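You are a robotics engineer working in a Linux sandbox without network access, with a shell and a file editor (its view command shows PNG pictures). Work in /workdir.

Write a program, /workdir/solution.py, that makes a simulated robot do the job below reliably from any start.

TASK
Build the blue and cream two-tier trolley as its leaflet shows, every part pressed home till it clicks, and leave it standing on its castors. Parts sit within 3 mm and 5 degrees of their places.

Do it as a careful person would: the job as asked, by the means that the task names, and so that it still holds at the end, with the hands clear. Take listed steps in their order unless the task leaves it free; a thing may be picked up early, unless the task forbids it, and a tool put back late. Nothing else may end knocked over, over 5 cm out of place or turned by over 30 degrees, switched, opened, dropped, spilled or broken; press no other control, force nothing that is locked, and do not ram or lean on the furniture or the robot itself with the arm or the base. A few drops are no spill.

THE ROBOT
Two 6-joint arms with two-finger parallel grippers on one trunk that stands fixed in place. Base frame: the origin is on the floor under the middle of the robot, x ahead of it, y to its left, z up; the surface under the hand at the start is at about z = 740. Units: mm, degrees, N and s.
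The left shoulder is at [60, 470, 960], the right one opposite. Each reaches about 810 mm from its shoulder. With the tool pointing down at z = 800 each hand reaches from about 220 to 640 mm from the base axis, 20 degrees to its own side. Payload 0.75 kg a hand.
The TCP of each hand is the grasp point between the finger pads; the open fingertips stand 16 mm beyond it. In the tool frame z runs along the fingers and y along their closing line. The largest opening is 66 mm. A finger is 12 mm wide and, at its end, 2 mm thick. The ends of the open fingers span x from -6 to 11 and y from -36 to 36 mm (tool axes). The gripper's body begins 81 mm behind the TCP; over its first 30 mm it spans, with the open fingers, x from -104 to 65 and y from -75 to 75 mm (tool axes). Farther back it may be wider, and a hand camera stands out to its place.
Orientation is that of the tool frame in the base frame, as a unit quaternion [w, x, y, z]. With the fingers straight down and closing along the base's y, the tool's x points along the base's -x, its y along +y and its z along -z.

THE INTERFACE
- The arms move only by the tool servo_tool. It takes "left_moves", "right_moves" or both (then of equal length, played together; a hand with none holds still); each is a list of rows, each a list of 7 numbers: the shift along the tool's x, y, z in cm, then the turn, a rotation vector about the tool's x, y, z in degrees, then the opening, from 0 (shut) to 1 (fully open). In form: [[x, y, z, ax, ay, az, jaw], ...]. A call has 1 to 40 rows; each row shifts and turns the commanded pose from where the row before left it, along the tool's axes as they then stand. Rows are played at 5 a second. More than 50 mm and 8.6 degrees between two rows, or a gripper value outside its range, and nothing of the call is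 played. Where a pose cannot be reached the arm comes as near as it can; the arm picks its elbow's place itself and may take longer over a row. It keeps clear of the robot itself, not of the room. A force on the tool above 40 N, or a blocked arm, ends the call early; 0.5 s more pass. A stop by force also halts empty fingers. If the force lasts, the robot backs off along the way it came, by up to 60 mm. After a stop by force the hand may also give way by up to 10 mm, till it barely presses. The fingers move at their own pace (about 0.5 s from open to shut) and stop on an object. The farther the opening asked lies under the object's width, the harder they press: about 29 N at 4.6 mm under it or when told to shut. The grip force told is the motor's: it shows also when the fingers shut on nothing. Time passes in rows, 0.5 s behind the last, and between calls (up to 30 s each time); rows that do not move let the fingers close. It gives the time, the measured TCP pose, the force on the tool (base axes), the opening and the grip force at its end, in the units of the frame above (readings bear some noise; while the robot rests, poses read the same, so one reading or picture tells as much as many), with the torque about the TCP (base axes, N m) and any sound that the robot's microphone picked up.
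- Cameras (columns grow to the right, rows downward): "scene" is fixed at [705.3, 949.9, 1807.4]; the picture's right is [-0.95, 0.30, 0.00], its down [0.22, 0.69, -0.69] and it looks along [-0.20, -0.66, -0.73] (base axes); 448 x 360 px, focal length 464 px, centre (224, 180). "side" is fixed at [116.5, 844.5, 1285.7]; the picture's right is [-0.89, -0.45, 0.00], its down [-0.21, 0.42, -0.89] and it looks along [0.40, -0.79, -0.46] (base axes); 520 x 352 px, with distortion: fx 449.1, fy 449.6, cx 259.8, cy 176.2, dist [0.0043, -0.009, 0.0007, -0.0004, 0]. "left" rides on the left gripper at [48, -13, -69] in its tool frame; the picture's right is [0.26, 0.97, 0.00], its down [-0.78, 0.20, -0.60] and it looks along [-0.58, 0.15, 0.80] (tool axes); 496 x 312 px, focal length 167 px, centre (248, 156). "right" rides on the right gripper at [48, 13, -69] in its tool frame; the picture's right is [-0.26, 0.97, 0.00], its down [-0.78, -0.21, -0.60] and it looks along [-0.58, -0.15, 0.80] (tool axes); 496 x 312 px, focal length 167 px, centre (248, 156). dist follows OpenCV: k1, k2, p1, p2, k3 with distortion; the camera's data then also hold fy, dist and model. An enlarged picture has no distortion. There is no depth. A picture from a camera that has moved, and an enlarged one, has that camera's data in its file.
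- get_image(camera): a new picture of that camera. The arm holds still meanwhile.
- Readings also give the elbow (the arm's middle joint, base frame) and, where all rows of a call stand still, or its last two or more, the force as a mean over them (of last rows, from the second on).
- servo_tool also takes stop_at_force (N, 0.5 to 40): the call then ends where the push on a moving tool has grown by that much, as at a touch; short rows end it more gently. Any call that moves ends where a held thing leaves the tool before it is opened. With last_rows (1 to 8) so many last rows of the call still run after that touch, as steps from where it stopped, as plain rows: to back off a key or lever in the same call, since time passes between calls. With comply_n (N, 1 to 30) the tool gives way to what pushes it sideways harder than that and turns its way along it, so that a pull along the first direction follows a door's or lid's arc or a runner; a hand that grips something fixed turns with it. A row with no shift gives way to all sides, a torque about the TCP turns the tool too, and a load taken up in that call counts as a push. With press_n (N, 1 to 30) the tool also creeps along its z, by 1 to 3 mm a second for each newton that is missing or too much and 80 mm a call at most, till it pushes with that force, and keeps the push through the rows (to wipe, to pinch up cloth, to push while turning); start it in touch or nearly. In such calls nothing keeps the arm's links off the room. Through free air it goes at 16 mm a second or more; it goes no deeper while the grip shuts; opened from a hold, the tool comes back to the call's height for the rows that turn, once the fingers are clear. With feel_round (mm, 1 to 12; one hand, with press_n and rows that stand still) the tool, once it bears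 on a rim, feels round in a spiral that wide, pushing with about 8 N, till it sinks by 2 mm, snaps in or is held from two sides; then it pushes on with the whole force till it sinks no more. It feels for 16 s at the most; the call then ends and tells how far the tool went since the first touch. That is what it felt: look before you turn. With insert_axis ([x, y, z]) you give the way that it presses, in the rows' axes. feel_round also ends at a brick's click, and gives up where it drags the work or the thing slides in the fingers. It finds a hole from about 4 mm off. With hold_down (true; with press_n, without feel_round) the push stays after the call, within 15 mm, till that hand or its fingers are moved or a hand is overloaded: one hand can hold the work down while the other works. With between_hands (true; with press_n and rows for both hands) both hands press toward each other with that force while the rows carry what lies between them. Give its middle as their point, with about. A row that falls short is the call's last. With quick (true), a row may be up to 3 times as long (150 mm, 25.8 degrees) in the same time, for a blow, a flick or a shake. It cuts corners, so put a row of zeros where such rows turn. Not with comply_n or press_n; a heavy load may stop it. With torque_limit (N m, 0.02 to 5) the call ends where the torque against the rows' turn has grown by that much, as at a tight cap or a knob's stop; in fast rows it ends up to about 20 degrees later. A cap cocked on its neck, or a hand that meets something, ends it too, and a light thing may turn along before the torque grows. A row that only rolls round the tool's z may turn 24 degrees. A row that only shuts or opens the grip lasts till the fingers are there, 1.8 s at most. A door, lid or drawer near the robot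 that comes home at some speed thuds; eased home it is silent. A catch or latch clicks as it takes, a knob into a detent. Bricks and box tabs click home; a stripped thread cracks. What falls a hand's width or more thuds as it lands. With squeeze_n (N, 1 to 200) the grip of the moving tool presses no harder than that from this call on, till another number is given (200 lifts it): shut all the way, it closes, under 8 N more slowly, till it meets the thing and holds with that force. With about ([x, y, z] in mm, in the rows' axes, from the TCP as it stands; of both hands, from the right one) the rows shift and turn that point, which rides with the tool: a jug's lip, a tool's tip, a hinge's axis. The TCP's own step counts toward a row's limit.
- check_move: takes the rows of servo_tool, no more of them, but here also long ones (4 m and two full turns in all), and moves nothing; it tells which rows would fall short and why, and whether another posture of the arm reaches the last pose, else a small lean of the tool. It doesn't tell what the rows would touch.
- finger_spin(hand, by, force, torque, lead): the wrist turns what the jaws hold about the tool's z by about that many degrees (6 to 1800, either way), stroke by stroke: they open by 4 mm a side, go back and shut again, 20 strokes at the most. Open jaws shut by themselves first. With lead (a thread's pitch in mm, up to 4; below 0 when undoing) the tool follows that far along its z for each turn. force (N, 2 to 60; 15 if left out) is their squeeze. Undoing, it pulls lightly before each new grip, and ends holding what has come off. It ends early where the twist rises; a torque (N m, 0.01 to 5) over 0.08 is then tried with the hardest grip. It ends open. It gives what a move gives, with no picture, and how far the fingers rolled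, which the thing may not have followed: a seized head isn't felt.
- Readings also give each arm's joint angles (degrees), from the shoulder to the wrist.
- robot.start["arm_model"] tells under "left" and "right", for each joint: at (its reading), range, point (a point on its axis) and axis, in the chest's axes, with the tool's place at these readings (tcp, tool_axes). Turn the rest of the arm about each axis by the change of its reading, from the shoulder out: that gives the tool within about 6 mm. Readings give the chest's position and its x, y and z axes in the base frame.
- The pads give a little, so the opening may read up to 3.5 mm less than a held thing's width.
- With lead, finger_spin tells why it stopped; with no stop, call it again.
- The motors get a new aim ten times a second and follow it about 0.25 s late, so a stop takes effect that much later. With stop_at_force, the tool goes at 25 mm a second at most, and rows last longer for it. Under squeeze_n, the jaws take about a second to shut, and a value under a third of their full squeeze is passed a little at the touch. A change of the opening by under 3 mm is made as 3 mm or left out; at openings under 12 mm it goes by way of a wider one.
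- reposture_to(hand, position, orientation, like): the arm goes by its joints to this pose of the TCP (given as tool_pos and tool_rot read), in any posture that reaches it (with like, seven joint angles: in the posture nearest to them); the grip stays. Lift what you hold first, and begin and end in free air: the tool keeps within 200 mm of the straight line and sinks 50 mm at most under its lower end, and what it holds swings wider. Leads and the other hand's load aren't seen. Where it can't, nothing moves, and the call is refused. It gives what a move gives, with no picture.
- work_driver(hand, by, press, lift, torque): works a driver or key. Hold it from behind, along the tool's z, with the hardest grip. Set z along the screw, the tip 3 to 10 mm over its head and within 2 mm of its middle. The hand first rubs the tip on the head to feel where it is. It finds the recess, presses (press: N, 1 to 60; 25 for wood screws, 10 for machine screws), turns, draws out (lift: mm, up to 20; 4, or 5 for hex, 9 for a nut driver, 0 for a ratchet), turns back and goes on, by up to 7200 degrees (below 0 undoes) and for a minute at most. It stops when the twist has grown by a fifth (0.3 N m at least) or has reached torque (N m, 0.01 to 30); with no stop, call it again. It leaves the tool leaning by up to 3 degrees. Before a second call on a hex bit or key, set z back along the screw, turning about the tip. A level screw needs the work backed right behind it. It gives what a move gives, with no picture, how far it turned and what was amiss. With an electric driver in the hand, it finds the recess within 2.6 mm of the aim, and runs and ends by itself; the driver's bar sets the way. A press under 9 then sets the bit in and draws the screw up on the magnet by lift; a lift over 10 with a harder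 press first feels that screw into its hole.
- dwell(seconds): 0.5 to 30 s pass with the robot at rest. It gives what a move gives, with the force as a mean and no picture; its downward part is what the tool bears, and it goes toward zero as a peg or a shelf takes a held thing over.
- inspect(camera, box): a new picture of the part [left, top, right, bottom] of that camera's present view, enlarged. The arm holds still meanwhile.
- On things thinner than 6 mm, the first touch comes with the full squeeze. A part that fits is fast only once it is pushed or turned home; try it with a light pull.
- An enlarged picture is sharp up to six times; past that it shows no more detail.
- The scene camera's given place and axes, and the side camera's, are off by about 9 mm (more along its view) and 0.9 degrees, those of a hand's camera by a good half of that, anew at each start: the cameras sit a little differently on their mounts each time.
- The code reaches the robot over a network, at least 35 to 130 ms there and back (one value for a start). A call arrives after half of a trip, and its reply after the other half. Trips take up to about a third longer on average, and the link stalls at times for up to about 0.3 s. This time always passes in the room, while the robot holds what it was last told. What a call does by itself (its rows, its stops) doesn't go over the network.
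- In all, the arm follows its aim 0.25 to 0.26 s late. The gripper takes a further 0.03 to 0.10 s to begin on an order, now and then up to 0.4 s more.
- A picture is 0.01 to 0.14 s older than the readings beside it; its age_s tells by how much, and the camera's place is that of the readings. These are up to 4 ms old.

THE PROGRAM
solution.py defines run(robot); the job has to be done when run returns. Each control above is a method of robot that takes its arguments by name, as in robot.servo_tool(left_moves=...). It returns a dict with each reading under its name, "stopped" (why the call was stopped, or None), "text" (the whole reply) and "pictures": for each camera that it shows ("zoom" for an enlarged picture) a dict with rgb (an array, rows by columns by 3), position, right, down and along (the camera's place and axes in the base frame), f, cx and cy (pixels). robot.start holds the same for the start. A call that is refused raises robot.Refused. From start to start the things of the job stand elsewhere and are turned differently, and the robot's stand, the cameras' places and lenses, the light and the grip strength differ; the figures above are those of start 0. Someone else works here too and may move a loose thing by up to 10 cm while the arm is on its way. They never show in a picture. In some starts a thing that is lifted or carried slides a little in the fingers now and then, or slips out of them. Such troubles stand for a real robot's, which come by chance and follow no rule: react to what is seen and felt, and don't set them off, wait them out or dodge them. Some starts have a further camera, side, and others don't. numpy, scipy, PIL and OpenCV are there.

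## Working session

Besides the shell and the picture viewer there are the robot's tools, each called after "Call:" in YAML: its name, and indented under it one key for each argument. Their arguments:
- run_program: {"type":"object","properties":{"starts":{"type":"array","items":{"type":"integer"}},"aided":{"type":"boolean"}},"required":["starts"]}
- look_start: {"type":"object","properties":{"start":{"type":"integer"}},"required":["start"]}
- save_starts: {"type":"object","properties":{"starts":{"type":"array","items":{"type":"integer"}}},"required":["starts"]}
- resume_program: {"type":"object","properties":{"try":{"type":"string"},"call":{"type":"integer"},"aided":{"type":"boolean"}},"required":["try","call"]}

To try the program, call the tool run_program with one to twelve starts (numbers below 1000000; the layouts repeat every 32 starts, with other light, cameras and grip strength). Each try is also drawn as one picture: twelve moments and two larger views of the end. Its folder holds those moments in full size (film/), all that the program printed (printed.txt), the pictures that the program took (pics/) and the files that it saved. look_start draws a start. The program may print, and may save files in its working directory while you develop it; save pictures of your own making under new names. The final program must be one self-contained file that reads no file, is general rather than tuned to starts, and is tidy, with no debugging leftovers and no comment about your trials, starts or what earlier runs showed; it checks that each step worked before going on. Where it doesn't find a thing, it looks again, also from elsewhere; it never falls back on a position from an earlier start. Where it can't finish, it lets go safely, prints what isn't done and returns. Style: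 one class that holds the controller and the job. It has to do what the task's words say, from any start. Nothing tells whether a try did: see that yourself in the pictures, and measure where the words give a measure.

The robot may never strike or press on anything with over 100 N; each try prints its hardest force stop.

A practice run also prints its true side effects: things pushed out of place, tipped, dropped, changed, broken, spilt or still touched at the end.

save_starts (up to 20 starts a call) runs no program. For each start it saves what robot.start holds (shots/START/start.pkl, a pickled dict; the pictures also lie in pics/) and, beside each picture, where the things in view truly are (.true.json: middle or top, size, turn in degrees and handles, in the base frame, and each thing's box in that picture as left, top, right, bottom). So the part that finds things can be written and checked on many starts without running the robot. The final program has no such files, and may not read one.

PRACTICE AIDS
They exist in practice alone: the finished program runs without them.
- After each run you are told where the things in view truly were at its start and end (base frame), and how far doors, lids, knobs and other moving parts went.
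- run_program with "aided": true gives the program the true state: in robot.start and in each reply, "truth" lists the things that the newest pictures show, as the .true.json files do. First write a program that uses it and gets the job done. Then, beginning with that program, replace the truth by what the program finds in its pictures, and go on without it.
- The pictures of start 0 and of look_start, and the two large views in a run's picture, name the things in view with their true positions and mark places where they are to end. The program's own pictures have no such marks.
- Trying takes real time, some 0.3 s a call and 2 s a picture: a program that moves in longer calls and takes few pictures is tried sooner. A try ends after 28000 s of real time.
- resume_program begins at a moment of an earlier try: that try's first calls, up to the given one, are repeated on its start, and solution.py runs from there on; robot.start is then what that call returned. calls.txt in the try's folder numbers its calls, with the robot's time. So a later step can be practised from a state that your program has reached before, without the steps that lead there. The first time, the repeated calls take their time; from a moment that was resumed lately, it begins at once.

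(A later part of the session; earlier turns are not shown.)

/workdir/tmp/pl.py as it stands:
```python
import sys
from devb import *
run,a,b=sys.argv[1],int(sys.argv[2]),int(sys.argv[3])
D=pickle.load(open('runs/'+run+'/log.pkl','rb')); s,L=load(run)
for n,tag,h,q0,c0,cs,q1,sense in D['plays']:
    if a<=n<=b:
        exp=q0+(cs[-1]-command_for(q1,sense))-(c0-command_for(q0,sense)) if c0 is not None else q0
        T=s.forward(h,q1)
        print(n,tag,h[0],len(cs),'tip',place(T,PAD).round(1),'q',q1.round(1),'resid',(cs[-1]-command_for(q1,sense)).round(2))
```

```bash
cd /workdir; cat src/70_handle.py | sed -n 1,420p
```

```text
    # ------------------------------------------------------------ taking and leaving

    def holds(self, hand):
        """Whether the fingers stand as far apart as their hold should keep them."""
        hold = self.arms[hand].hold
        return hold is not None and HOLDS[hold][1] < self.width(hand) < HOLDS[hold][2]

    def laden(self, hand):
        """Whether the shut fingers have anything at all between them."""
        return self.arms[hand].hold is not None and self.width(hand) > HOLDS["wall"][1]

    def carry(self, hand, posture):
        self.expect(self.travel(hand, posture) and self.laden(hand), f"the {hand} hand lost its load or met something")

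    def set_out(self, way, hold):
        """Opens the fingers for a hold and goes to the beginning of a planned way."""
        self.expect(way, f"a {hold} can't be reached")
        self.grip(way.hand, HOLDS[hold][0])
        self.expect(self.travel(way.hand, way.q[0]), "the arm met something")

    def close_in(self, goals, hold):
        """Takes one or both hands to their goals and shuts them."""
        for hand, T in goals.items():
            self.expect(self.settle(hand, T, PAD, 0.6), "the fingers met something")
        self.grip(list(goals), 0)
        for hand in goals:
            self.arms[hand].hold = hold
        self.note("took", hold, [self.width(hand) for hand in goals])
        self.expect(all(map(self.holds, goals)), f"the fingers missed the {hold}")

    def let_go(self, hands, back=45):
        """Opens the fingers of a hand, or of both, a little and draws them back."""
        hands = [hands] if hands in HANDS else hands
        if self.arms[hands[0]].hold:
            self.grip(hands, min(max(HOLDS[self.arms[hands[0]].hold][0], self.width(hands[0]) + 12), OPENING))
        for arm in map(self.arms.get, hands):
            arm.hold, arm.inside, arm.escape, arm.load = None, None, None, NO_LOAD
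        self.glide({hand: self.pose(hand) @ shift(-Z * back) for hand in hands})

    def plan_grasp(self, hand, name, hold, then=None, margin=0):
        """The best way to take a part; then may list ways, in poses of the part, of which one is to follow."""
        tray = self.bearer(self.parts[name].point)
        poses, cost, inside = grasps(hold, self.parts[name].T, self.ground(tray))
        cost = cost + sum(100 for point, failed in self.misses if failed == hold and norm(point - self.parts[name].point) < 6)
        inside = np.broadcast_to(inside, poses.shape)
        if then is not None:
            cost = cost + self.effort(hand, then @ inv(inside)[:, None, None]).min(1)
            cost += np.maximum(30 + 50 * inside[:, 2, 2], 0)
        if then is not None and hold == "cap":  # level fingers would land on the rim before the cap is home
            cost += np.interp(inside[:, 2, 2], [-0.4, -0.16], [0, 30], right=np.inf)
        way = self.plan(hand, approach(poses), cost, margin, opening=HOLDS[hold][0], ignore=[name, tray, "arm"],
                        more=tray and self.trays[tray][2, 2] > 0 and tray_walls(self.trays[tray]))
        if way:
            way.hold, way.inside = hold, inside[way.index]
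        return way

    def best_grasp(self, name, holds, taker, **then):
        """The best way for either hand, rather the taker, to take a part by one of the holds; or None.

        If there is no free way, the fingers may brush the part's neighbours; more so once it has been found out of reach.
        """
        for margin in (0, -3) + (-7,) * bool(self.retries or self.awkwardness(name)):
            ways = [way for hand in HANDS for hold in holds if (way := self.plan_grasp(hand, name, hold, then.get(hand), margin))]
            self.note("grasps", self.parts[name].point, taker, [(way.hand, way.hold, int(way.cost)) for way in ways])
            if ways:
                for way in ways:
                    to_pass = way.hand != taker and bool(self.relays)
                    way.cost += 150 * (way.hand != taker) + (-30 if to_pass else 30) * (way.hold == "stem")
                return min(ways, key=lambda way: way.cost)
        return None

    def keep_grip(self, hand, goal, inside):
        """Notes how a part lies in the fingers, which were meant to be at the goal and have centred it."""
        miss = inv(self.pose(hand)) @ goal
        self.arms[hand].inside = frame(about(1, rotvec(miss[:3, :3])[1]), miss[:3, 3] * [1, 0, 1]) @ inside

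    def keep_load(self, hand):
        """Makes what a hand holds count in its need for room."""
        arm = self.arms[hand]
        self.expect(self.holds(hand), f"the load slipped out of the {hand} hand")
        spheres = np.array(LOADS.get(arm.hold, LOADS.get(KINDS.get(arm.hold))))
        arm.load = np.c_[place(arm.inside, spheres[:, :3]), spheres[:, 3]]

    def take(self, name, way):
        """Picks up a part by a planned way, if a last look shows it where it was."""
        hand, part = way.hand, self.parts[name]
        self.park(OTHER[hand])
        self.set_out(way, way.hold)
        view = self.read(self.picture(hand, part.point, 90), part.kind, part.point)
        self.note("last look", part.kind, agreement([view], part.T, part.kind), support([view], part.T, part.kind), way.cost, way.q[-1])
        self.expect(agreement([view], part.T, part.kind) > 0.3, f"the {part.kind} has moved")
        self.misses.append((part.point, way.hold))
        self.close_in({hand: way.poses[-1]}, way.hold)
        self.keep_grip(hand, way.poses[-1], way.inside)
        self.forget(name)
        self.lift(hand)
        self.misses.pop()

    def lift(self, hand):
        """Raises a part from the table: straight up or, where something overhangs it, back along the tool."""
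        def tightness(T):
            return np.clip(4 - self.room(hand, self.inverse(hand, between(tool, T, 6)), ignore=["table", "arm"]), 0, 30).sum()

        tool = self.pose(hand)
        self.keep_load(hand)
        ends = [shift(Z * up) @ tool @ shift(-Z * back) for up, back in ((55, 0), (25, 40), (3, 60))]
        self.note("lift", [int(tightness(T)) for T in ends])
        self.glide({hand: min(ends, key=tightness)})
        self.keep_load(hand)

    def watch(self, hand):
        """Has the other hand measure how a part has come to lie in the fingers. False if it isn't to be made out."""
        arm, tool = self.arms[hand], self.pose(hand)
        T, kind = tool @ arm.inside, KINDS[arm.hold]
        side = tool[:3, 1] * np.sign(tool[:3, 1] @ (self.arms[OTHER[hand]].shoulder - T[:3, 3]))
        direction = unit((side + (0.4 if kind == "tube" else 1.5) * tool[:3, 2]) * [1, 1, 0]) + 0.6 * Z
        views = self.look_round(kind == "tube", OTHER[hand], tool[:3, 3], 220, direction=direction, ignore=self.trays)
        for view in views:
            view.covered = self.covered(view)
            slide, moved = slipped(view, T, tool @ shift(PAD / 2))
            self.note("slide", slide, rotvec((inv(tool) @ moved @ inv(arm.inside))[:3, :3]))
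            T = moved if abs(slide) > 15 or norm(moved[:3, 2] - T[:3, 2]) > 0.12 else T
        views += self.look_round(2, OTHER[hand], place(T, Z * 8), 180, 80, direction=direction, ignore=self.trays)
        self.park(OTHER[hand])
        if views:
            for view in views:
                view.covered = self.covered(view)
            if kind == "tube":
                T, score = track_tube(views, T, tool @ shift(PAD / 2))
            else:
                T, score = track(views, T, kind, frame(T[:3, :3].T @ tool[:3, :3]))
            self.note("watch", kind, len(views), score, (inv(tool) @ T)[:3, 3] - arm.inside[:3, 3], rotvec((inv(tool) @ T @ inv(arm.inside))[:3, :3]))
            for view in views: view.tube, view.was, view.kind = T, tool @ arm.inside, kind  # note
            if score < 0.28:
                return False
            arm.inside = inv(tool) @ T
            self.keep_load(hand)
        return True

    def receive(self, hand, hold, grips, extra):
        """Shuts a hand on the part that the other holds out. True if it has the part as planned."""
        def part():
            return self.pose(OTHER[hand]) @ self.arms[OTHER[hand]].inside

        self.grip(hand, HOLDS[hold][0])
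        way = self.plan(hand, approach(part() @ grips, (90, 0)), extra, ignore=["arm"])
        self.expect(way and self.travel(hand, way.q[0]), "the hands can't meet")
        grip = grips[way.index]
        self.settle(hand, part() @ grip @ shift(-Z * 30), PAD, 1.5)
        self.settle(hand, part() @ grip, PAD, 0.6)
        self.note("taker", way.cost, way.q[-1], place(inv(self.pose(hand)) @ part() @ grip, PAD) - PAD)
        if norm(place(self.pose(hand), PAD) - place(part() @ grip, PAD)) > 3:
            return False
        self.grip(hand, 0)
        self.arms[hand].hold = hold
        self.note("handed", self.width(hand), place(inv(self.pose(hand)) @ part() @ grip, PAD) - PAD, rotvec((inv(self.pose(hand)) @ part() @ grip)[:3, :3]))
        if self.holds(hand):
            self.keep_grip(hand, part() @ grip, inv(grip))
        return self.holds(hand)

    def hand_over(self, giver, hold, grips, extra, turns):
        """Passes a part to the other hand.

        The grips are tool poses in the part's axes, each with an extra cost; turns are ways to hold the part out.
        """
        taker = OTHER[giver]
        x, y, index = grid((330, 380, 430), (-80, 0, 80), range(len(turns)))
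        meetings = frame(turns[index.astype(int)], np.c_[x, y, 0 * x + TABLE + 170])
        cost = (self.effort(taker, approach(meetings[:, None] @ grips, (90, 0))) + extra).min(1) + np.abs(y) / 20
        self.park(taker)
        way = self.plan(giver, meetings[:, None] @ inv(self.arms[giver].inside), cost, margin=15, ignore=["arm"])
        self.expect(way, "the hands can't meet")
        self.note("meet", meetings[way.index][:3, 3], meetings[way.index][:3, 2], way.cost, way.q[-1])
        self.carry(giver, way.q[0])
        for _ in range(3):
            if self.receive(taker, hold, grips, extra):
                self.let_go(giver, 80)
                return self.keep_load(taker)
            self.let_go(taker, 80)
            self.expect(self.watch(giver), "a part isn't where it was in the fingers")
        raise RuntimeError("a part could not be handed over")

    def clearance(self, points, ignore=()):
        """How far points on the table are from the nearest solid."""
        return np.min([box_distance(solid, points + Z * up) for name, solid in self.solids.items()
                       for up in (3, 20, 50) if name not in ignore], 0)

    def free_places(self, hand, taker, kind, away):
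        """Frames on the table where one hand may lay a part for the taker to get, and their costs."""
        half, pitch, along = LYING[kind]
        spots = self.spots[norm(self.spots - self.arms[hand].shoulder) < 720]
        if away:
            spots = spots[~self.crowding(spots, 75)]
        inland = np.minimum(spots[:, 0] - self.spots[:, 0].min(), self.spots[:, 1].max() - spots[:, 1]) + 20
        worth = (np.minimum(np.minimum(self.clearance(spots), inland), 70) - norm(spots - self.pose(hand)[:3, 3]) / 30
                 - np.maximum(norm(spots - self.arms[taker].shoulder) - 540, 0) / 3
                 - np.maximum(norm(spots - self.arms[hand].shoulder) - 560, 0) / 5
                 - sum(np.maximum(50 - norm(spots - point), 0) for point in self.relays))
        spot, yaw = grid(np.argsort(-worth)[:120:3], range(0, 360, 20)).astype(int)
        places = frame(about(2, yaw), spots[spot])
        line = place(places, np.outer(np.linspace(-half, half, 7), X))
        off_table = cKDTree(self.spots).query(line)[0].max(1) > 40
        cost = 3 * np.maximum(30 - self.clearance(line).min(1), 0) + 300 * off_table - worth[spot]
        again = places[:, None] @ fingers(pitch, np.array([0, 180]), [along, 0, 6])
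        q = self.inverse(taker, again.reshape(-1, 4, 4), self.home(taker))
        free = self.room(taker, q, 26, NO_LOAD, ["arm", "table"]) > 6
        return places, cost + np.minimum(np.where(free, strain(q), np.inf).reshape(-1, 2).min(1), 100)

    def lay_down(self, hand, taker, away=False):
        """Lays a held part on a free place where the taker can get it well. Returns the hand that let it go.

        If asked, the taker's own hand lays it away from the trolley's site. A castor for which the hands
        find no common place goes from hand to hand, or is laid where it can first be taken by its stem.
        """
        arm, kind = self.arms[hand], KINDS[self.arms[hand].hold]
        places, cost = self.free_places(hand, taker, kind, away and hand == taker)
        moves, extra = lowering(arm.hold, arm.inside)
        ways = (places[:, None, None] @ moves @ inv(arm.inside)).reshape(-1, *moves.shape[1:])
        way = self.plan(hand, ways, (cost[:, None] + extra).ravel(), opening=HOLDS[arm.hold][0], load=NO_LOAD)
        if kind == "castor" and hand != taker and (not way or way.cost > 95 or arm.hold == "stem" and len(self.relays) > 1):
            if arm.hold != "stem":
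                return self.lay_down(hand, hand)
            self.pass_castor(hand)
            return self.lay_down(taker, taker, away)
        self.expect(way, "there is no free place on the table")
        spot = places[way.index // len(extra)] @ shift(Z * TUBE_HEIGHTS[1]) @ turn(1, 90)
        self.note("lay", spot[:3, 3], heading(spot[:3, 2]), way.cost, way.q[-1])
        self.carry(hand, way.q[0])
        self.settle(hand, way.poses[1], tolerance=1.5)
        self.follow({hand: np.concatenate([between(a, b, 3) for a, b in zip(way.poses[1:], way.poses[2:])])})
        self.let_go(hand)
        self.relays.append(spot[:3, 3])
        self.register(kind, spot[:3, 3], spot @ shift(-MIDDLE[kind]) if kind == "tube" else None)
        return hand

    def shifting_holds(self, part):
        if part.kind == "cap":
            return ["cap", "lump"]
        holds = ["wheel"] * int(abs(part.T[2, 1]) < 0.6 and len(self.relays) % 4 < 3) + ["stem"] * int(slope(part.T) < 40)
        return holds + ["disc"] * int(abs(part.T[2, 1]) >= 0.6) or ["wheel"]

    def shift_part(self, name, taker, away=False):
        """Moves a castor or cap as lay_down does, or else a neighbour that hems it in. None if nothing can be reached."""
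        point = self.parts[name].point
        near = sorted((norm(self.parts[other].point - point), other) for other in self.measured())
        for apart, name in (pair for pair in near if pair[0] < 90):
            taker = self.nearer(point) if apart else taker
            if way := self.best_grasp(name, self.shifting_holds(self.parts[name]), taker):
                break
        else:
            self.awkward.append(point)
            return None
        self.take(name, way)
        return self.lay_down(way.hand, taker, away)

    # ------------------------------------------------------------ pressing parts home

    def push(self, goals, point, forces):
        """Presses ever harder down on a point of one tool or both, which are to end at the goals.

        True if something clicked.
        """
        snaps, loads, aims = self.snaps, {}, {}
        for hand, T in goals.items():
            q = self.joints(hand)
            self.swing(hand, q)
            loads[hand], aims[hand] = torques(q + self.arms[hand].offsets, point, -Z), place(T, point)
        for force in forces:
            commands = {}
            for hand, T in goals.items():
                q = self.inverse(hand, frame(T[:3, :3], aims[hand]) @ shift(-point))
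                commands[hand] = [command_for(q, np.clip(loads[hand] / 0.08, -1, 1), force * loads[hand])]
            if np.isnan(list(commands.values())).any() or any(self.arms[hand].command is None for hand in goals):
                break
            self.play(commands)
            misses = np.array([place(self.pose(hand), point) - place(T, point) for hand, T in goals.items()])
            aims = {hand: aims[hand] - 0.6 * miss * [1, 1, 0] for hand, miss in zip(goals, misses)}
            self.note("push", force, [0, 0], *misses, [self.reading[hand + "_ft_force"] for hand in goals])
            if self.snaps > snaps or misses[:, 2].min() < -5 or norm(misses[:, :2]).max() > 10:
                break
        for hand in goals:
            self.swing(hand, self.joints(hand))
        return self.snaps > snaps

    def press(self, points):
        """Presses down on a point of the trolley for each hand, with shut fingers."""
        goals = {}
        self.park(*HANDS)
        for hand, point in points.items():
            yaw, tilt, roll = grid(range(0, 360, 20), range(0, 41, 10), (0, 90, 180, 270))
            poses = frame(pointing(yaw, tilt, roll), point) @ shift(-PAD)
            way = self.plan(hand, shift(np.outer([60, 10], Z)) @ poses[:, None], tilt / 3 + 10 * (roll % 180 == 0), 3,
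                            opening=0, ignore=self.trolley())
            self.expect(way, "a place to press can't be reached")
            self.note("press", tilt[way.index], roll[way.index], way.cost, way.q[-1])
            self.grip(hand, 0)
            self.expect(self.travel(hand, way.q[0]) and self.settle(hand, way.poses[1], PAD, 1), "the hand met something")
            goals[hand] = poses[way.index]
        self.glide(goals, 3)
        self.push({hand: shift(-2 * Z) @ T for hand, T in goals.items()}, PAD, PUSHES["tray" if len(goals) > 1 else "cap"])
        self.glide({hand: shift(Z * 60) @ self.pose(hand) for hand in goals})

    def recheck(self, name, hand):
        """Has a hand measure a tray again, and parks it."""
        self.expect(self.locate_tray(name, self.trays[name], hand), f"the {name} tray is not to be seen")
        self.park(hand)

    def socket(self, kind, corner):
        """The mouth of the socket for a part."""
        return place(self.trays[FITTED[kind][0]], SOCKETS[corner] + Z * TRAY[2] * (kind != "castor"))

    def hook_ways(self, hand, kind, corner, yaws):
        """Poses of a part on its way into a socket, from above it to home, for each yaw and way to lean.

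        It leans along the arm, which is stiff that way and gives way sideways.
        """
        along, up, lean, _ = np.r_[[HOOKS[kind][0] + [0, 30, 0, 0]], HOOKS[kind], [[0, -SEAT[kind], 0, 0]]].T
        mouth, ways = self.socket(kind, corner), []
        toward = unit((self.arms[hand].shoulder - mouth) * [1, 1, 0])
        for ahead in (toward,) if kind == "castor" else (toward, -toward):
            path = frame(rot(np.outer(lean, np.cross(Z, ahead))), mouth + np.outer(along, ahead) + np.outer(up, Z))
            ways.append(path @ turn(2, yaws)[:, None])
        return np.concatenate(ways)

    def plan_insertion(self, hand, kind, ways, inside, cost=0):
        return self.plan(hand, ways[:, [0, 1, 8, 11, -1]] @ inv(inside), cost, margin=0 if kind == "tube" else -2,
                         opening=HOLDS["hood" if kind == "castor" else kind][0], load=NO_LOAD)

    def unjam(self, hand):
        """Lets a castor that is wedged deep in its socket stand free, grips it anew and pushes again."""
        for _ in range(2):
            self.note("unjam", self.width(hand))
            self.grip(hand, self.width(hand) + 10)
            self.grip(hand, 0)
            if self.push({hand: shift(-2 * Z) @ self.pose(hand)}, self.arms[hand].inside[:3, 3], (16, 24, 32)):
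                return

    def insert(self, hand, kind, corner, yaws=YAWS):
        """Hooks the leaning part's low edge into a socket that faces up, rights the part and presses it home."""
        arm, tray = self.arms[hand], FITTED[kind][0]
        for attempt in range(3 if kind == "cap" else 6):
            self.park(OTHER[hand])
            ways = self.hook_ways(hand, kind, corner, yaws)
            cost = 22 * (np.arange(len(ways)) >= len(yaws)) + 8 * attempt * self.random.random(len(ways))
            way = self.plan_insertion(hand, kind, ways, arm.inside, cost)
            self.expect(way, f"a {kind}'s socket can't be reached")
            self.note("insert", kind, corner, way.index, way.cost, way.q[-1])
            self.carry(hand, way.q[0])
            self.expect(self.locate_tray(tray, self.trays[tray], OTHER[hand]), f"the {tray} tray is not to be seen")
            planned = arm.inside
            self.expect(self.watch(hand), f"the {kind} isn't where it was in the fingers")
            if norm(place(planned @ inv(arm.inside), -80 * Z) + 80 * Z) > 20:
                continue
            mouth, path = self.socket(kind, corner), self.hook_ways(hand, kind, corner, yaws)[way.index]
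            poses, tip, snaps = path @ inv(arm.inside), arm.inside[:3, 3], self.snaps
            self.expect(self.settle(hand, poses[1], tip, 0.7) and self.holds(hand), f"the {kind} slipped or met something")
            self.follow({hand: poses[2:-1]}, np.outer(HOOKS[kind][1:, 3], -Z), tip)
            gone = place(self.pose(hand), tip) - mouth
            self.note("hooked", gone, self.width(hand))
            along = shift(gone * [1, 1, 0])
            if self.snaps == snaps and gone[2] < -ENTERED[kind]:
                self.push({hand: along @ poses[-1]}, tip, PUSHES[kind])
            if self.snaps == snaps and kind == "castor" and gone[2] < -8:
                self.unjam(hand)
            if self.snaps > snaps:
                self.fitted[kind].add(corner)
                self.relays.clear()
                self.set_tray(tray, along @ self.trays[tray])
                return self.let_go(hand)
            self.swing(hand, self.joints(hand))
            self.glide({hand: shift(Z * (mouth[2] + 35 - place(self.pose(hand), tip)[2])) @ self.pose(hand)}, 5)
        raise RuntimeError(f"a {kind} didn't click")

    # ------------------------------------------------------------ the castors

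    def fetch_castor(self, hand):
        """Picks up a castor by its stem, with the wheel hanging down."""
        for _ in range(6):
            name = self.find("castor", hand)
            T = self.parts[name].T
            way = 20 < slope(T) < 42 and T[2, 0] < -0.7 and self.plan_grasp(hand, name, "stem")
            if way and way.cost < 70 + 30 * len(self.relays):
                return self.take(name, way)
            self.shift_part(name, hand)
        raise RuntimeError("no castor could be taken by its stem")

    def pass_castor(self, giver, extra=0):
        """One hand holds a castor out by its stem, and the other takes it across the hood."""
        yaw, tilt = grid(-SIDE[giver] * np.arange(30, 151, 15), (45, 59))
        self.hand_over(giver, "hood", HOOD_GRIPS, extra + 60 * (1 + HOOD_GRIPS[:, 2, 2]), about(2, yaw) @ about(1, tilt))

    def make_way(self, hand, ways):
        """Measures, and if need be moves, the loose parts that keep the fingers from a castor's ways into its socket."""
        for _ in range(4):
            near = [name for name in self.loose("castor") + self.loose("cap")
                    if box_distance(self.solids[name], ways[0, -1, :3, 3]) < 50]
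            if not near or any(self.plan_insertion(hand, "castor", ways, inv(grip)) for grip in HOOD_GRIPS[:2]):
                return
            name = max(near, key=lambda name: (self.parts[name].T is None, self.parts[name].kind == "castor"))
            known, name = self.parts[name].T is not None, self.examine(name, hand)
            if known and name:
                self.shift_part(name, hand, True)

    def fit_castor(self, corner):
        """Presses a castor into the upturned blue tray; the near ones trail toward the robot."""
        if corner in self.fitted["castor"]:
            return
        hand = self.nearer(self.socket("castor", corner))
        trails = YAWS if SOCKETS[corner, 1] > 0 else np.array([heading(-self.trays["blue"][:3, 1])])
        ways = self.hook_ways(hand, "castor", corner, trails)
        self.make_way(hand, ways)
        self.fetch_castor(OTHER[hand])
        self.pass_castor(OTHER[hand], self.effort(hand, ways[:, [0, -1]] @ HOOD_GRIPS[:, None, None]).min(1))
        self.insert(hand, "castor", corner, trails)

    # ------------------------------------------------------------ turning the tray over

    def choose_site(self):
        """Where the trolley is to stand: within reach of both hands and clear of the other things."""
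```

```bash
cd /workdir; cat src/70_handle.py | sed -n 420,840p
```

```text
        """Where the trolley is to stand: within reach of both hands and clear of the other things."""
        x, y = grid(range(400, 561, 5), range(-160, 101, 5))
        sites = frame(about(2, 90), np.c_[x, y, 0 * x + TABLE + CASTOR_HEIGHT])
        outline = place(sites, flat(grid(np.linspace(-149, 149, 21), np.linspace(-88, 88, 11)).T, 5 - CASTOR_HEIGHT))
        gaps = {name: box_distance(solid, outline).min(1) for name, solid in self.solids.items()
                if name not in self.trolley() + self.loose("castor") + self.loose("cap")}
        elbow_room = np.min([gap for name, gap in gaps.items() if name not in BLOCKS], 0)
        reach = np.max([norm(place(sites, SOCKETS[corner]) - self.arms[hand].shoulder)
                        for hand, corner in zip(HANDS, (1, 3))], 0)
        cost = (x / 4 + np.maximum(reach - 600, 0) ** 2 / 60 + 10 * np.maximum(27 - np.min(list(gaps.values()), 0), 0)
                + np.maximum(80 - elbow_room, 0) ** 2 / 60)
        self.note("site", sites[cost.argmin(), :3, 3], cost.min())
        return sites[cost.argmin()]

    def crowding(self, points, margin=65):
        """Whether points on the table lie near, under or behind the blue tray or its site."""
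        return np.any([(np.abs(points[..., 1] - y) < TRAY[0] / 2 + margin) & (points[..., 0] > x - TRAY[1] / 2 - margin)
                       for x, y in (self.site[:2, 3], self.trays["blue"][:2, 3])], 0)

    def misplaced(self, share):
        """Yields the small parts that are in the trolley's way, each with the hand that should have it.

        If the caps are to be shared, two belong within easy reach of each hand.
        """
        caps = sorted(self.loose("cap"), key=lambda name: self.parts[name].point[1])
        takers = dict(zip(caps, ["right", "right", "left", "left"])) if share else {}
        for name in caps + self.loose("castor"):
            point = self.parts[name].point
            taker = takers.get(name, self.nearer(point))
            far = taker != self.nearer(point) and norm(point - self.arms[taker].shoulder) > 640
            if far or self.crowding(point) or self.bearer(point):
                yield name, taker

    def clear_site(self):
        """Moves the misplaced parts. Returns the places of those that could not be reached."""
        stuck, share = [], True
        for count in range(18):
            share = share and count < 12 and len(self.relays) < 3
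            pending = [(name, taker) for name, taker in self.misplaced(share)
                       if all(norm(self.parts[name].point - point) > 10 for point in stuck)]
            if not pending:
                break
            name, taker = pending[0]
            name = self.examine(name, self.nearer(self.parts[name].point))
            hand = name and self.shift_part(name, taker, True)
            if hand == taker:
                self.relays.clear()
            elif name and not hand:
                stuck.append(self.parts[name].point)
        self.relays.clear()
        return stuck

    def make_room(self):
        """Clears the site; if a part or a far socket is out of reach, it also draws the tray nearer."""
        self.take_stock()
        self.site = self.choose_site()
        stuck, tray = self.clear_site(), self.trays["blue"]
        mouths = place(tray, SOCKETS)
        if not stuck and max(norm(mouth - self.arms[self.nearer(mouth)].shoulder) for mouth in mouths) < 700:
            return
        x, y = grid(np.arange(0, min(self.site[0, 3] - 30 - tray[0, 3], -1), -5), range(-100, 101, 5))
        moves = np.c_[x, y, 0 * x]
        goals = frame(about(2, 90) @ about(0, 180), tray[:3, 3] + moves)
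        outlines = place(goals, flat(grid(np.linspace(-149, 149, 31), (-88, 0, 88)).T, 26))
        gaps = [self.clearance(outlines - moves[:, None] * back, self.trolley()) for back in (0, 0.4)]
        cost = x + np.abs(goals[:, 1, 3]) / 2 + 20 * np.maximum(10 - np.min(gaps, (0, 2)), 0)
        for point in stuck:
            cost -= np.minimum([box_distance(tray_box(goal), point) for goal in goals], 90)
        self.note("slide", goals[cost.argmin(), :3, 3], cost.min())
        self.move_by_wheels(lambda tray: np.r_[[tray], between(tray, goals[cost.argmin()], 15)])
        self.let_go(HANDS)
        self.find_trolley()
        self.site = self.choose_site()
        self.clear_site()

    def reach_for_wheel(self, hand, axles):
        """Goes over a fitted castor whose axle is to pass through some upright frames. Returns the tool's path."""
        pitch, flip = grid(range(-55, 1, 5), (0, 180))
        paths = axles @ turn(1, pitch)[:, None] @ fingers(0, flip, -10 * Z)[:, None]
        way = self.plan(hand, np.concatenate([approach(paths[:, 0], (60, 25)), paths[:, ::4], paths[:, -1:]], 1),
                        pitch ** 2 / 150, opening=HOLDS["fitted castor"][0], ignore=self.trolley() + ["arm"])
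        self.set_out(way, "fitted castor")
        self.note("wheel", pitch[way.index], way.cost, way.q[-1])
        return paths[way.index]

    def straighten(self, hand):
        """Turns the near castor on that side until it trails toward the robot."""
        for _ in range(4):
            seat = self.trays["blue"] @ shift(near_socket(hand) + Z * SEAT["castor"]) @ turn(0, 180) @ turn(2, 90)
            views = self.look_round(2, hand, place(seat, AXLE), 160, 70, ignore=self.trolley())
            for view in views:
                view.covered = self.covered(view)
                view.seat = seat  # note
            angle = swivel(views, seat) if views else 0
            self.note("swivel", hand, angle)
            if abs(angle) < 25:
                return self.park(hand)
            angles = np.linspace(angle, angle - np.clip(angle, -100, 100), 21)
            path = self.reach_for_wheel(hand, seat @ turn(2, angles) @ shift(AXLE) @ turn(2, 180))
            self.close_in({hand: path[0]}, "fitted castor")
            self.follow({hand: path[1:]})
            self.let_go(hand)
            self.recheck("blue", hand)
        raise RuntimeError("a castor would not turn")

    def move_tray(self, paths):
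        self.expect(self.follow(paths) and all(map(self.holds, paths)), "the tray slipped or met something")

    def move_by_wheels(self, course):
        """Takes the upturned tray by its near castors through the poses that course lists for it."""
        self.find_trolley()
        self.park(*HANDS)
        for hand in HANDS:
            self.straighten(hand)
        poses, paths = course(self.trays["blue"]), {}
        for hand in HANDS:
            axles = place(poses, near_socket(hand) + [0, -AXLE[0], SEAT["castor"] - AXLE[2]])
            axles[16:, 2] -= 1.5
            paths[hand] = self.reach_for_wheel(hand, frame(about(2, heading(poses[:, :3, 0]) - 90), axles))
        self.close_in({hand: path[0] for hand, path in paths.items()}, "fitted castor")
        for hand, path in paths.items():
            self.arms[hand].escape = path[::-1]
        self.move_tray({hand: path[1:] for hand, path in paths.items()})
        self.set_tray("blue", poses[-1])

    def raising(self, tray):
        """The tray's poses while its near side rises, until it stands on its far rim."""
        hinge = shift([0, TRAY[1] / 2, TRAY[2]])
        edge = place(tray, hinge[:3, 3])
        drawn = frame(about(2, 90) @ about(0, 180), [min(520, edge[0] - 35), (edge[1] + self.site[1, 3]) / 2, TABLE])
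        bases = np.r_[[tray @ hinge], between(tray @ hinge, drawn, 15), [drawn] * 8]
        return bases @ turn(0, 3.0 * np.arange(len(bases))) @ inv(hinge)

    def set_tray_upright(self):
        """Pinches the standing tray's short walls, one hand after the other, and turns it onto its castors.

        Once the lower castors touch the table, the hands only sink, and the tray pivots between the fingers.
        """
        tray, pivot = self.trays["blue"], shift([0, -35, 23])
        poses = between(tray, self.site, 28)
        to_turn = norm(rotvec(poses[:, :3, :3] @ self.site[:3, :3].T))
        lowest = np.minimum(place(poses, [0, TRAY[1] / 2, TRAY[2]])[:, 2], place(poses, [0, 88, -21.3])[:, 2] - 13.8)
        poses[:, 2, 3] += TABLE - lowest + np.interp(range(28), [0, 2, 6, 10], [4, 8, 8, -1])
        pitch, flip, lag = grid(range(15, 41, 5), (0, 180), (30, 40, 50, 60, 68))
        held = poses @ pivot @ turn(0, np.minimum(to_turn - lag[:, None], 0)) @ inv(pivot)
        for hand, arm in self.arms.items():
            self.let_go(hand, 60)
            grips = wall_grips(0 * lag + WALLS[0] * SIDE[hand], pivot[1, 3] + 11 * np.tan(np.radians(pitch)), -pitch, flip)
            way = self.plan(hand, np.concatenate([approach(tray @ grips, (60, 0)), held @ grips[:, None]], 1),
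                            np.where(lag - pitch > 39, np.inf, (pitch + lag) / 3),
                            opening=HOLDS["wall"][0], ignore=self.trolley() + ["arm"])
            self.expect(way and self.travel(hand, way.q[0]), "the tray's wall can't be reached")
            self.note("pinch", pitch[way.index], flip[way.index], lag[way.index], way.cost, way.q[1], way.q[-1])
            self.grip(hand, HOLDS["wall"][0])
            self.close_in({hand: way.poses[1]}, "wall")
            arm.escape = held[way.index] @ inv(tray) @ self.pose(hand)
        self.set_tray("blue", self.site)
        self.move_tray({hand: arm.escape for hand, arm in self.arms.items()})
        self.let_go(HANDS)

    def turn_over(self):
        if self.trays["blue"][2, 2] < 0:
            self.make_room()
            self.move_by_wheels(self.raising)
            self.set_tray_upright()
            self.find_trolley()
        self.expect(self.trays["blue"][2, 2] > 0, "the blue tray doesn't stand on its castors")

    def roll_home(self):
        """Measures the trolley; if it has strayed from its site, pinches its near wall and rolls it back."""
        name = self.top()
        home = self.site @ shift(Z * STOREY * self.stacked)
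        self.find_trolley()
        if norm(place(self.trays[name], SOCKETS) - place(home, SOCKETS)).max() < 45:
            return
        self.park(*HANDS)
        tray, hand = self.trays[name], self.nearer(self.trays[name][:3, 3] + home[:3, 3] * Y)
        grips, extra = long_wall_grips()
        extra = extra + self.effort(hand, home @ grips[:, None])
        way = self.plan(hand, approach(tray @ grips, (70, 0)), extra, opening=HOLDS["wall"][0], ignore=[name])
        self.note("roll home", tray[:3, 3], home[:3, 3], way and way.cost)
        if way:
            self.set_out(way, "wall")
            self.close_in({hand: way.poses[-1]}, "wall")
            self.glide({hand: home @ inv(tray) @ self.pose(hand)}, 4)
            self.set_tray(name, home)
            self.let_go(hand, 70)
            self.recheck(name, hand)

    # ------------------------------------------------------------ the tubes

    def fit_tube(self, corner):
        """Stands a tube in a socket of the blue tray, with the hand on that side."""
        if corner in self.fitted["tube"]:
            return
        self.roll_home()
        name, hand = self.find_tube(), self.nearer(self.socket("tube", corner))
        ends = self.hook_ways(hand, "tube", corner, YAWS)[:, [0, -1]]
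        way = self.best_grasp(name, ["tube"], self.nearer(self.parts[name].point), **{hand: ends})
        self.expect(way, "a tube can't be reached")
        self.take(name, way)
        if way.hand != hand:
            giver = self.arms[way.hand]
            giver.inside = giver.inside @ END_FOR_END
            side, along, pitch, flip = grid(range(-60, 61, 30), (45, 55), (10, 20, 30), (0, 180))
            grips = turn(2, heading(giver.inside[2, :3]) + side) @ tube_grips(along, pitch, flip, 10)
            extra = (self.effort(hand, ends @ grips[:, None, None]).min(1) + 30 - pitch + (55 - along) / 2
                     + 6 * np.maximum(10 - hands_gap(way.hand, giver.inside @ grips), 0))
            yaw, tilt, spin = grid(range(0, 360, 45), (0, 45, 90, 135, 180), range(0, 360, 45))
            self.hand_over(way.hand, "tube", grips, extra, about(2, yaw) @ about(1, tilt) @ about(2, spin))
        self.insert(hand, "tube", corner)

    # ------------------------------------------------------------ the cream tray

    def tray_way(self):
        """Poses of the cream tray on its way onto the tubes; its near side leans down and is hooked on first."""
        along, up, lean, _ = np.r_[[LIGHT_HOOK[0] + [0, 25, 0, 0]], LIGHT_HOOK[:-1], TRAY_LANDING].T
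        hinge = Y * SOCKETS[0, 1]
        return (self.trays["blue"] @ shift(hinge + Z * TUBE_TOP) @ turn(0, -lean)
                @ shift(np.outer(up, Z) - np.outer(along, Y) - hinge))

    def fetch_cream_tray(self):
        """Pinches the middle of a long wall and lifts the tray. Returns the hand that has it."""
        self.park(*HANDS)
        self.refind_cream_tray()
        hand = self.nearer(self.trays["cream"][:3, 3])
        grips, extra = long_wall_grips()
        extra = extra + self.effort(hand, self.tray_way()[[0, -1]] @ grips[:, None])
        trays = self.trays["cream"] @ turn(2, np.array([0, 180]))
        way = self.plan(hand, approach(np.concatenate(trays[:, None] @ grips), (70, 0)), np.tile(extra, 2),
                        opening=HOLDS["wall"][0], ignore=["cream", "arm"])
        self.park(OTHER[hand])
        self.set_out(way, "wall")
        self.note("cream grip", way.index, way.cost, way.q[-1])
        tray = self.trays["cream"] = trays[way.index // len(grips)]
        found = find_pattern(self.picture(hand), tray @ shift(Z * FLOOR))
        self.note("last look tray", found and (len(found.points), found.lead, (inv(tray) @ found.T)[:3, 3]))
        self.expect(found and norm(found.T[:3, 3] - tray[:3, 3]) < 7, "the cream tray has moved")
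        self.close_in({hand: way.poses[-1]}, "wall")
        self.arms[hand].inside = inv(self.pose(hand)) @ tray
        del self.solids["cream"]
        self.glide({hand: shift(Z * 90) @ self.pose(hand)})
        self.keep_load(hand)
        return hand

    def put_back(self, hand):
        """Sets the cream tray down where it lay."""
        poses = shift(np.outer([90, 1], Z)) @ self.trays["cream"] @ inv(self.arms[hand].inside)
        way = self.plan(hand, poses[None], load=NO_LOAD, ignore=["cream"])
        self.expect(way, "the cream tray can't be put back")
        self.carry(hand, way.q[0])
        self.glide({hand: poses[1]}, 5)
        self.let_go(hand, 70)
        self.set_tray("cream", self.trays["cream"])

    def watch_tray(self, hand):
        """Has the other hand measure how the tray hangs in the fingers; returns its pose."""
        arm = self.arms[hand]
        T = next(self.sight_tray("cream", self.pose(hand) @ arm.inside, OTHER[hand]), None)
        self.park(OTHER[hand])
        self.expect(T is not None, "the tray isn't where it was in the fingers")
        self.note("in hand", (inv(self.pose(hand) @ arm.inside) @ T)[:3, 3], rotvec((inv(self.pose(hand) @ arm.inside) @ T)[:3, :3]))
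        arm.inside = inv(self.pose(hand)) @ T
        self.keep_load(hand)
        return T

    def lands(self, hand):
        """Whether all the held tray's sockets are on the tubes; if only just, it is first lowered farther."""
        for again in (False, True):
            tray = self.watch_tray(hand)
            depths = TUBE_TOP - place(inv(self.trays["blue"]) @ tray, SOCKETS)[:, 2]
            self.note("depths", depths)
            if again or depths.min() > 4 or depths.max() < 2.5:
                return depths.min() > 4
            self.glide({hand: level(tray, self.site[2, 3] + TUBE_TOP - 12) @ inv(self.arms[hand].inside)}, 3)

    def mount_cream_tray(self):
        """Hooks the cream tray onto the near tubes, lowers it onto the far ones and lets go."""
        if self.stacked:
            return
        self.roll_home()
        hand = self.fetch_cream_tray()
        arm, waiting = self.arms[hand], self.joints(hand)
        for aside in (0, 0, 2, -2, 3.5):
            self.recheck("blue", OTHER[hand])
            way = self.plan(hand, self.tray_way()[None, [0, 1, 8, -1]] @ inv(arm.inside), load=NO_LOAD)
            self.expect(way, "the tubes' tops can't be reached")
            self.note("mount", way.cost, way.q[-1])
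            self.carry(hand, way.q[0])
            self.watch_tray(hand)
            poses, hinge = shift(-X * aside) @ self.tray_way() @ inv(arm.inside), place(arm.inside, Y * SOCKETS[0, 1])
            self.expect(self.settle(hand, poses[1], hinge, 0.6, 4), "the tray met something")
            self.follow({hand: poses[2:]})
            if self.lands(hand):
                self.stacked = True
                self.set_tray("cream", level(self.pose(hand) @ arm.inside, self.site[2, 3] + STOREY))
                return self.let_go(hand)
            self.glide({hand: shift(Z * 30) @ self.pose(hand)}, 3)
            self.glide({hand: shift(Z * 30) @ self.pose(hand)})
            self.carry(hand, waiting)
        raise RuntimeError("the cream tray didn't go onto the tubes")

    def all_clicked(self):
        return self.snaps >= sum(map(len, self.fitted.values())) + self.stacked

    def press_cream_tray(self):
        """Presses on the tray's floor with both hands until it clicks."""
        if not self.all_clicked():
            self.find_trolley()
            self.press({hand: place(self.trays["cream"], [90 * SIDE[hand], 0, FLOOR + 2]) for hand in HANDS})
        self.expect(self.all_clicked(), "a joint hasn't clicked")

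    # ------------------------------------------------------------ the caps

    def capped(self, corner):
        """Whether a cap is to be seen in a corner of the cream tray."""
        T = shift(self.socket("cap", corner) - Z * SEAT["cap"])
        hand = self.nearer(T[:3, 3])
        self.park(OTHER[hand])
        views = self.look_round(2, hand, place(T, MIDDLE["cap"]), 180, 70, ignore=self.trolley())
        for view in views:
            view.evidence, view.covered = blueness(view.rgb), self.covered(view)
        self.note("capped", corner, len(views), agreement(views, T, "cap"))
        return agreement(views, T, "cap") > 0

    def fit_cap(self, corner):
        """Takes a cap by its head and presses it into the top of a corner."""
        if corner in self.fitted["cap"]:
            return
        self.roll_home()
        owner = self.nearer(self.socket("cap", corner))
        for _ in range(6):
            name = self.find("cap", owner)
            for hand in (owner, OTHER[owner]):
                ways = self.hook_ways(hand, "cap", corner, YAWS)
                way = self.plan_grasp(hand, name, "cap", ways[:, [0, -1]])
                if way and way.cost < 200 + 50 * len(self.relays) and self.plan_insertion(hand, "cap", ways, way.inside):
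                    self.take(name, way)
                    return self.insert(hand, "cap", corner)
            self.shift_part(name, owner, True)
        raise RuntimeError("no cap could be taken by its head")

    def finish(self):
        """Presses the joints again if one was heard to come loose, and sees that the trolley stands."""
        for corner in range(4):
            self.fit_cap(corner)
            if not self.all_clicked():
                self.find_trolley()
                mouth = self.socket("cap", corner)
                self.press({self.nearer(mouth): mouth + Z * 15})
        self.press_cream_tray()
        self.find_trolley()

    # ------------------------------------------------------------ the job

    def free_hands(self):
        """Puts down whatever the hands hold and parks them."""
        escapes = {}
        for hand, arm in self.arms.items():
            if arm.escape is not None and self.holds(hand):
                escapes[hand], arm.escape = arm.escape, None
            elif arm.inside is None or not self.laden(hand):
                self.let_go(hand, 60 if arm.hold or self.room(hand, self.joints(hand)[None])[0] < 15 else 0)
        if escapes:
            first = max(norm(path[:, :3, 3] - self.pose(hand)[:3, 3]).argmin() for hand, path in escapes.items())
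            self.follow({hand: path[first:] for hand, path in escapes.items()})
            self.let_go(list(escapes), 60)
        for hand, arm in self.arms.items():
            if arm.hold:
                self.glide({hand: shift(Z * 40) @ self.pose(hand)})
                self.park(OTHER[hand])
                if arm.hold == "tube":
                    self.watch(hand)
                if arm.hold == "wall":
                    self.put_back(hand)
                else:
                    self.lay_down(hand, hand)
        self.park(*HANDS)

    def recover(self):
        """After trouble: frees the hands, and looks where the trolley and the loose parts now are."""
        self.free_hands()
        if self.site is not None:
            self.take_stock()
            self.search_trays()
        if self.stacked:
            self.fitted["cap"] = set(filter(self.capped, range(4)))
            self.set_tray("cream", self.trays["cream"])

    def persist(self, step, *arguments):
        """Does a step of the job; after trouble it recovers and tries again. False if all tries fail."""
        for self.retries in range(7):
            try:
                if self.retries:
                    self.recover()
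                step(*arguments)
                return True
            except Exception as trouble:
                print(f"Trouble: {trouble}.")
                self.note("TROUBLE", trouble)
        return False

    def build(self):
        """Does the leaflet's steps in their order, and prints those that could not be done."""
        steps = [("finding the parts", self.survey),
                 ("castor 1", self.fit_castor, 1), ("castor 2", self.fit_castor, 3), ("making room", self.make_room),
                 ("castor 3", self.fit_castor, 0), ("castor 4", self.fit_castor, 2), ("turning over", self.turn_over),
                 *((f"tube {i + 1}", self.fit_tube, corner) for i, corner in enumerate((3, 2, 1, 0))),
                 ("the cream tray", self.mount_cream_tray), ("pressing it home", self.press_cream_tray),
                 *((f"cap {i + 1}", self.fit_cap, corner) for i, corner in enumerate((3, 1, 2, 0))),
                 ("the last check", self.finish)]
        while steps and self.persist(*steps[0][1:]):
            self.mark(steps[0][0])
            steps.pop(0)
        self.persist(self.free_hands)
        print(f"Not done: {', '.join(step[0] for step in steps)}." if steps else "The trolley is built.")
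```

```bash
cd /workdir; cat tmp/wv.py; ./py tmp/wv.py 066_start131:36,39,40; ./py tmp/pl.py 066_start131 126 140
```

```text
import sys
from devb import *
def sheet(items,out,cols=4,k=1):
    ims=[cv2.resize(i,None,fx=k,fy=k,interpolation=cv2.INTER_AREA) if k!=1 else i for i in items]
    h=max(i.shape[0] for i in ims); w=max(i.shape[1] for i in ims)
    S=np.zeros((h*((len(ims)+cols-1)//cols),w*cols,3),np.uint8)
    for n,i in enumerate(ims): S[n//cols*h:n//cols*h+i.shape[0],n%cols*w:n%cols*w+i.shape[1]]=i
    cv2.imwrite(out,S[...,::-1])
def label(im,t): cv2.putText(im,t,(4,16),0,.55,(255,255,0),2); return im
if __name__=='__main__':
    ims=[]
    for spec in sys.argv[1:]:
        run,vs=spec.split(':'); s,L=load(run)
        for v in map(int,vs.split(',')):
            V=L[v]; im=overlay(V,V.tube,V.kind,False) if hasattr(V,'tube') else overlay(V,[], 'cap',False)
            ims.append(label(im,'%s v%d %s'%(run[-7:],v,V.tag)))
    sheet(ims,'tmp/o.png',k=.6)
132 glide/settle r 20 tip [294.6 165.  752.6] q [ 66.5  60.1  56.4  22.6  32.9 104.2] resid [ 0.26  0.02  0.06 -0.8   0.    1.05]
133 settle/close_in r 2 tip [291.9 167.4 752.9] q [ 66.9  60.2  56.3  22.1  32.4 104.9] resid [ 0.15  0.05  0.06 -0.62  0.38  0.68]
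134 settle/close_in r 2 tip [292.7 166.3 752.1] q [ 66.9  60.2  56.3  21.4  32.6 105.6] resid [ 0.15  0.05  0.04 -0.39  0.56  0.25]
135 settle/close_in r 2 tip [290.8 166.  751.9] q [ 67.   60.2  56.3  21.8  32.9 104.7] resid [ 0.12  0.05  0.05 -0.52  0.34  0.73]
136 settle/close_in r 2 tip [290.9 165.8 751.6] q [ 67.   60.2  56.3  21.6  32.9 105.5] resid [ 0.1   0.05  0.04 -0.63  0.1   0.53]
137 settle/close_in r 2 tip [291.2 166.  751.8] q [ 67.   60.1  56.3  21.5  32.8 105.5] resid [ 0.09  0.04  0.04 -0.76 -0.07  0.48]
139 glide/let_go l 2 tip [ 335.8  399.7 1106.4] q [-15.2 -25.1 104.7   0.4  84.9   0. ] resid [ 0.23  0.14  0.35 -0.38  0.11 -0.  ]
```

View /workdir/tmp/o.png

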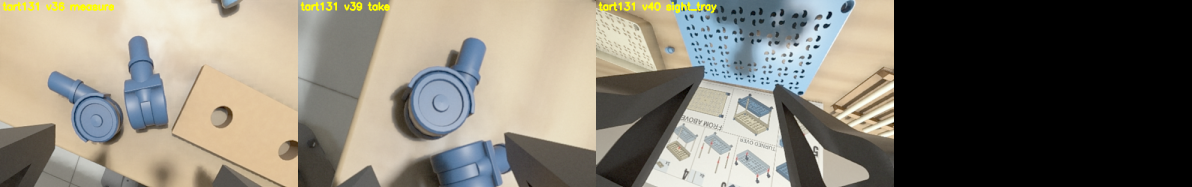

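```bash
cd /workdir; ls runs/066_start131 runs/066_start131/film; ls runs/066_start131/pics | sed -n 1,400p | awk 'NR>=60 && NR<=100' | tr '\n' ' '; cat runs/066_start131/calls.txt | sed -n 125,142p | cut -c1-200
```

```text
runs/066_start131:
calls.txt
film
film.png
log.pkl
notes.txt
pics
printed.txt
solution.py

runs/066_start131/film:
00_0s.png
01_70s.png
02_198s.png
03_381s.png
04_713s.png
05_979s.png
06_1486s.png
07_2030s.png
08_2496s.png
09_2913s.png
10_3581s.png
11_4133s.png
097_left.png 1003_right.json 1003_right.png 1007_left.json 1007_left.png 1010_left.json 1010_left.png 1014_left.json 1014_left.png 1017_left.json 1017_left.png 101_left.json 101_left.png 1021_right.json 1021_right.png 1024_right.json 1024_right.png 1027_right.json 1027_right.png 1030_right.json 1030_right.png 1034_right.json 1034_right.png 1037_right.json 1037_right.png 1040_right.json 1040_right.png 1044_left.json 1044_left.png 1047_left.json 1047_left.png 1050_left.json 1050_left.png 1053_left.json 1053_left.png 1056_left.json 1056_left.png 1059_left.json 1059_left.png 1062_left.json 1062_left.png 125 153.1 s dwell
126 153.2 s inspect
127 157.1 s reposture_to
128 158.3 s servo_tool
129 160.6 s reposture_to
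130 161.7 s dwell
131 161.9 s inspect
132 164.9 s servo_tool
133 166.3 s servo_tool
134 167.5 s servo_tool
135 168.7 s servo_tool
136 170.0 s servo_tool
137 171.2 s servo_tool
138 172.4 s servo_tool
139 173.6 s servo_tool
140 174.8 s servo_tool
141 177.3 s servo_tool
142 179.5 s reposture_to
```

```bash
cd /workdir; grep -h -A3 "took disc" runs/0[56]*/notes.txt | grep -E "took disc|TROUBLE|TEXT" | cut -c1-100 | awk '{$1="";$2="";$3="";print}' | sort | uniq -c | sort -rn | head -40; echo; grep -H "took disc" runs/0[56]*/notes.txt | cut -c1-100; echo; grep -H -E "took lump" runs/0[56]*/notes.txt | cut -c1-100 | awk '{print $NF}' | tr '\n' ' '; echo; grep -H "took wheel" runs/06*/notes.txt | awk '{print $NF}' | tr '\n' ' '
```

```text
      4    took disc [30.4]
      2    took disc [30.3]
      2    took disc [28.8]
      1    took disc [32.0]
      1    took disc [31.2]
      1    took disc [30.0]
      1    took disc [29.4]
      1    took disc [29.2]
      1    took disc [28.9]
      1    took disc [28.6]
      1    took disc [0.0]
      1    TROUBLE the fingers missed the disc

runs/058_start69/notes.txt:[422 t595 v84] took disc [30.0]
runs/058_start76/notes.txt:[480 t642 v96] took disc [29.2]
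runs/059_start67/notes.txt:[135 t171 v40] took disc [28.9]
runs/059_start70/notes.txt:[384 t527 v77] took disc [32.0]
runs/059_start71/notes.txt:[127 t151 v37] took disc [28.8]
runs/061_start24/notes.txt:[489 t671 v99] took disc [30.4]
runs/061_start24/notes.txt:[524 t720 v103] took disc [28.6]
runs/062_start28/notes.txt:[269 t327 v76] took disc [30.4]
runs/062_start31/notes.txt:[127 t155 v37] took disc [30.3]
runs/062_start31/notes.txt:[715 t1003 v135] took disc [31.2]
runs/065_start56/notes.txt:[501 t687 v99] took disc [28.8]
runs/065_start60/notes.txt:[144 t180 v43] took disc [30.4]
runs/066_start131/notes.txt:[138 t172 v40] took disc [0.0]
runs/066_start133/notes.txt:[368 t511 v76] took disc [30.4]
runs/066_start134/notes.txt:[376 t516 v76] took disc [29.4]
runs/066_start135/notes.txt:[130 t170 v37] took disc [30.3]

[18.1] [22.2] [20.9] [20.9] [22.6] [21.8] [0.0] [21.1] [21.6] [18.2] [21.6] [18.2] [21.2] [16.3] [21.2] [21.4] [19.2] [16.4] [22.6] [22.3] [21.0] [21.2] [21.7] [18.3] [20.8] [16.4] [22.2] [21.4] [22.6] [21.3] [21.0] [20.8] [22.4] [17.8] [21.2] [17.4] [22.4] [21.0] 
[22.3] [22.5] [22.6] [22.6] [22.3] [22.3] [22.9] [22.4] [22.4] [22.5] [22.5] [22.9] [22.7] [22.5] [22.3] [22.5] [22.8] [22.4] [31.1] [22.4] [23.0] [22.4] [22.4] [22.4] [22.5] [23.0] [22.2] [22.4] [22.7] [22.3] [22.8] [22.6] [22.6] [22.4] [22.4] [22.8] [22.3] [22.5] [22.4] [22.4] [22.4] [22.6] [22.6] [29.6] [22.6] [22.6] [22.9] [22.6] [22.4] [22.4] [23.0] [22.7] [22.6] [22.2] [22.7] [22.4] [23.1] [22.4] [22.7] [22.5] [22.3] [22.6] [24.1] [22.6] [22.4] [22.8] [22.6] [22.4] [23.4] [22.4] [22.4] [22.4] [22.6] [22.4] [22.6] [22.8] [22.4] [22.8] [22.4] [22.5] [22.4] 
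```

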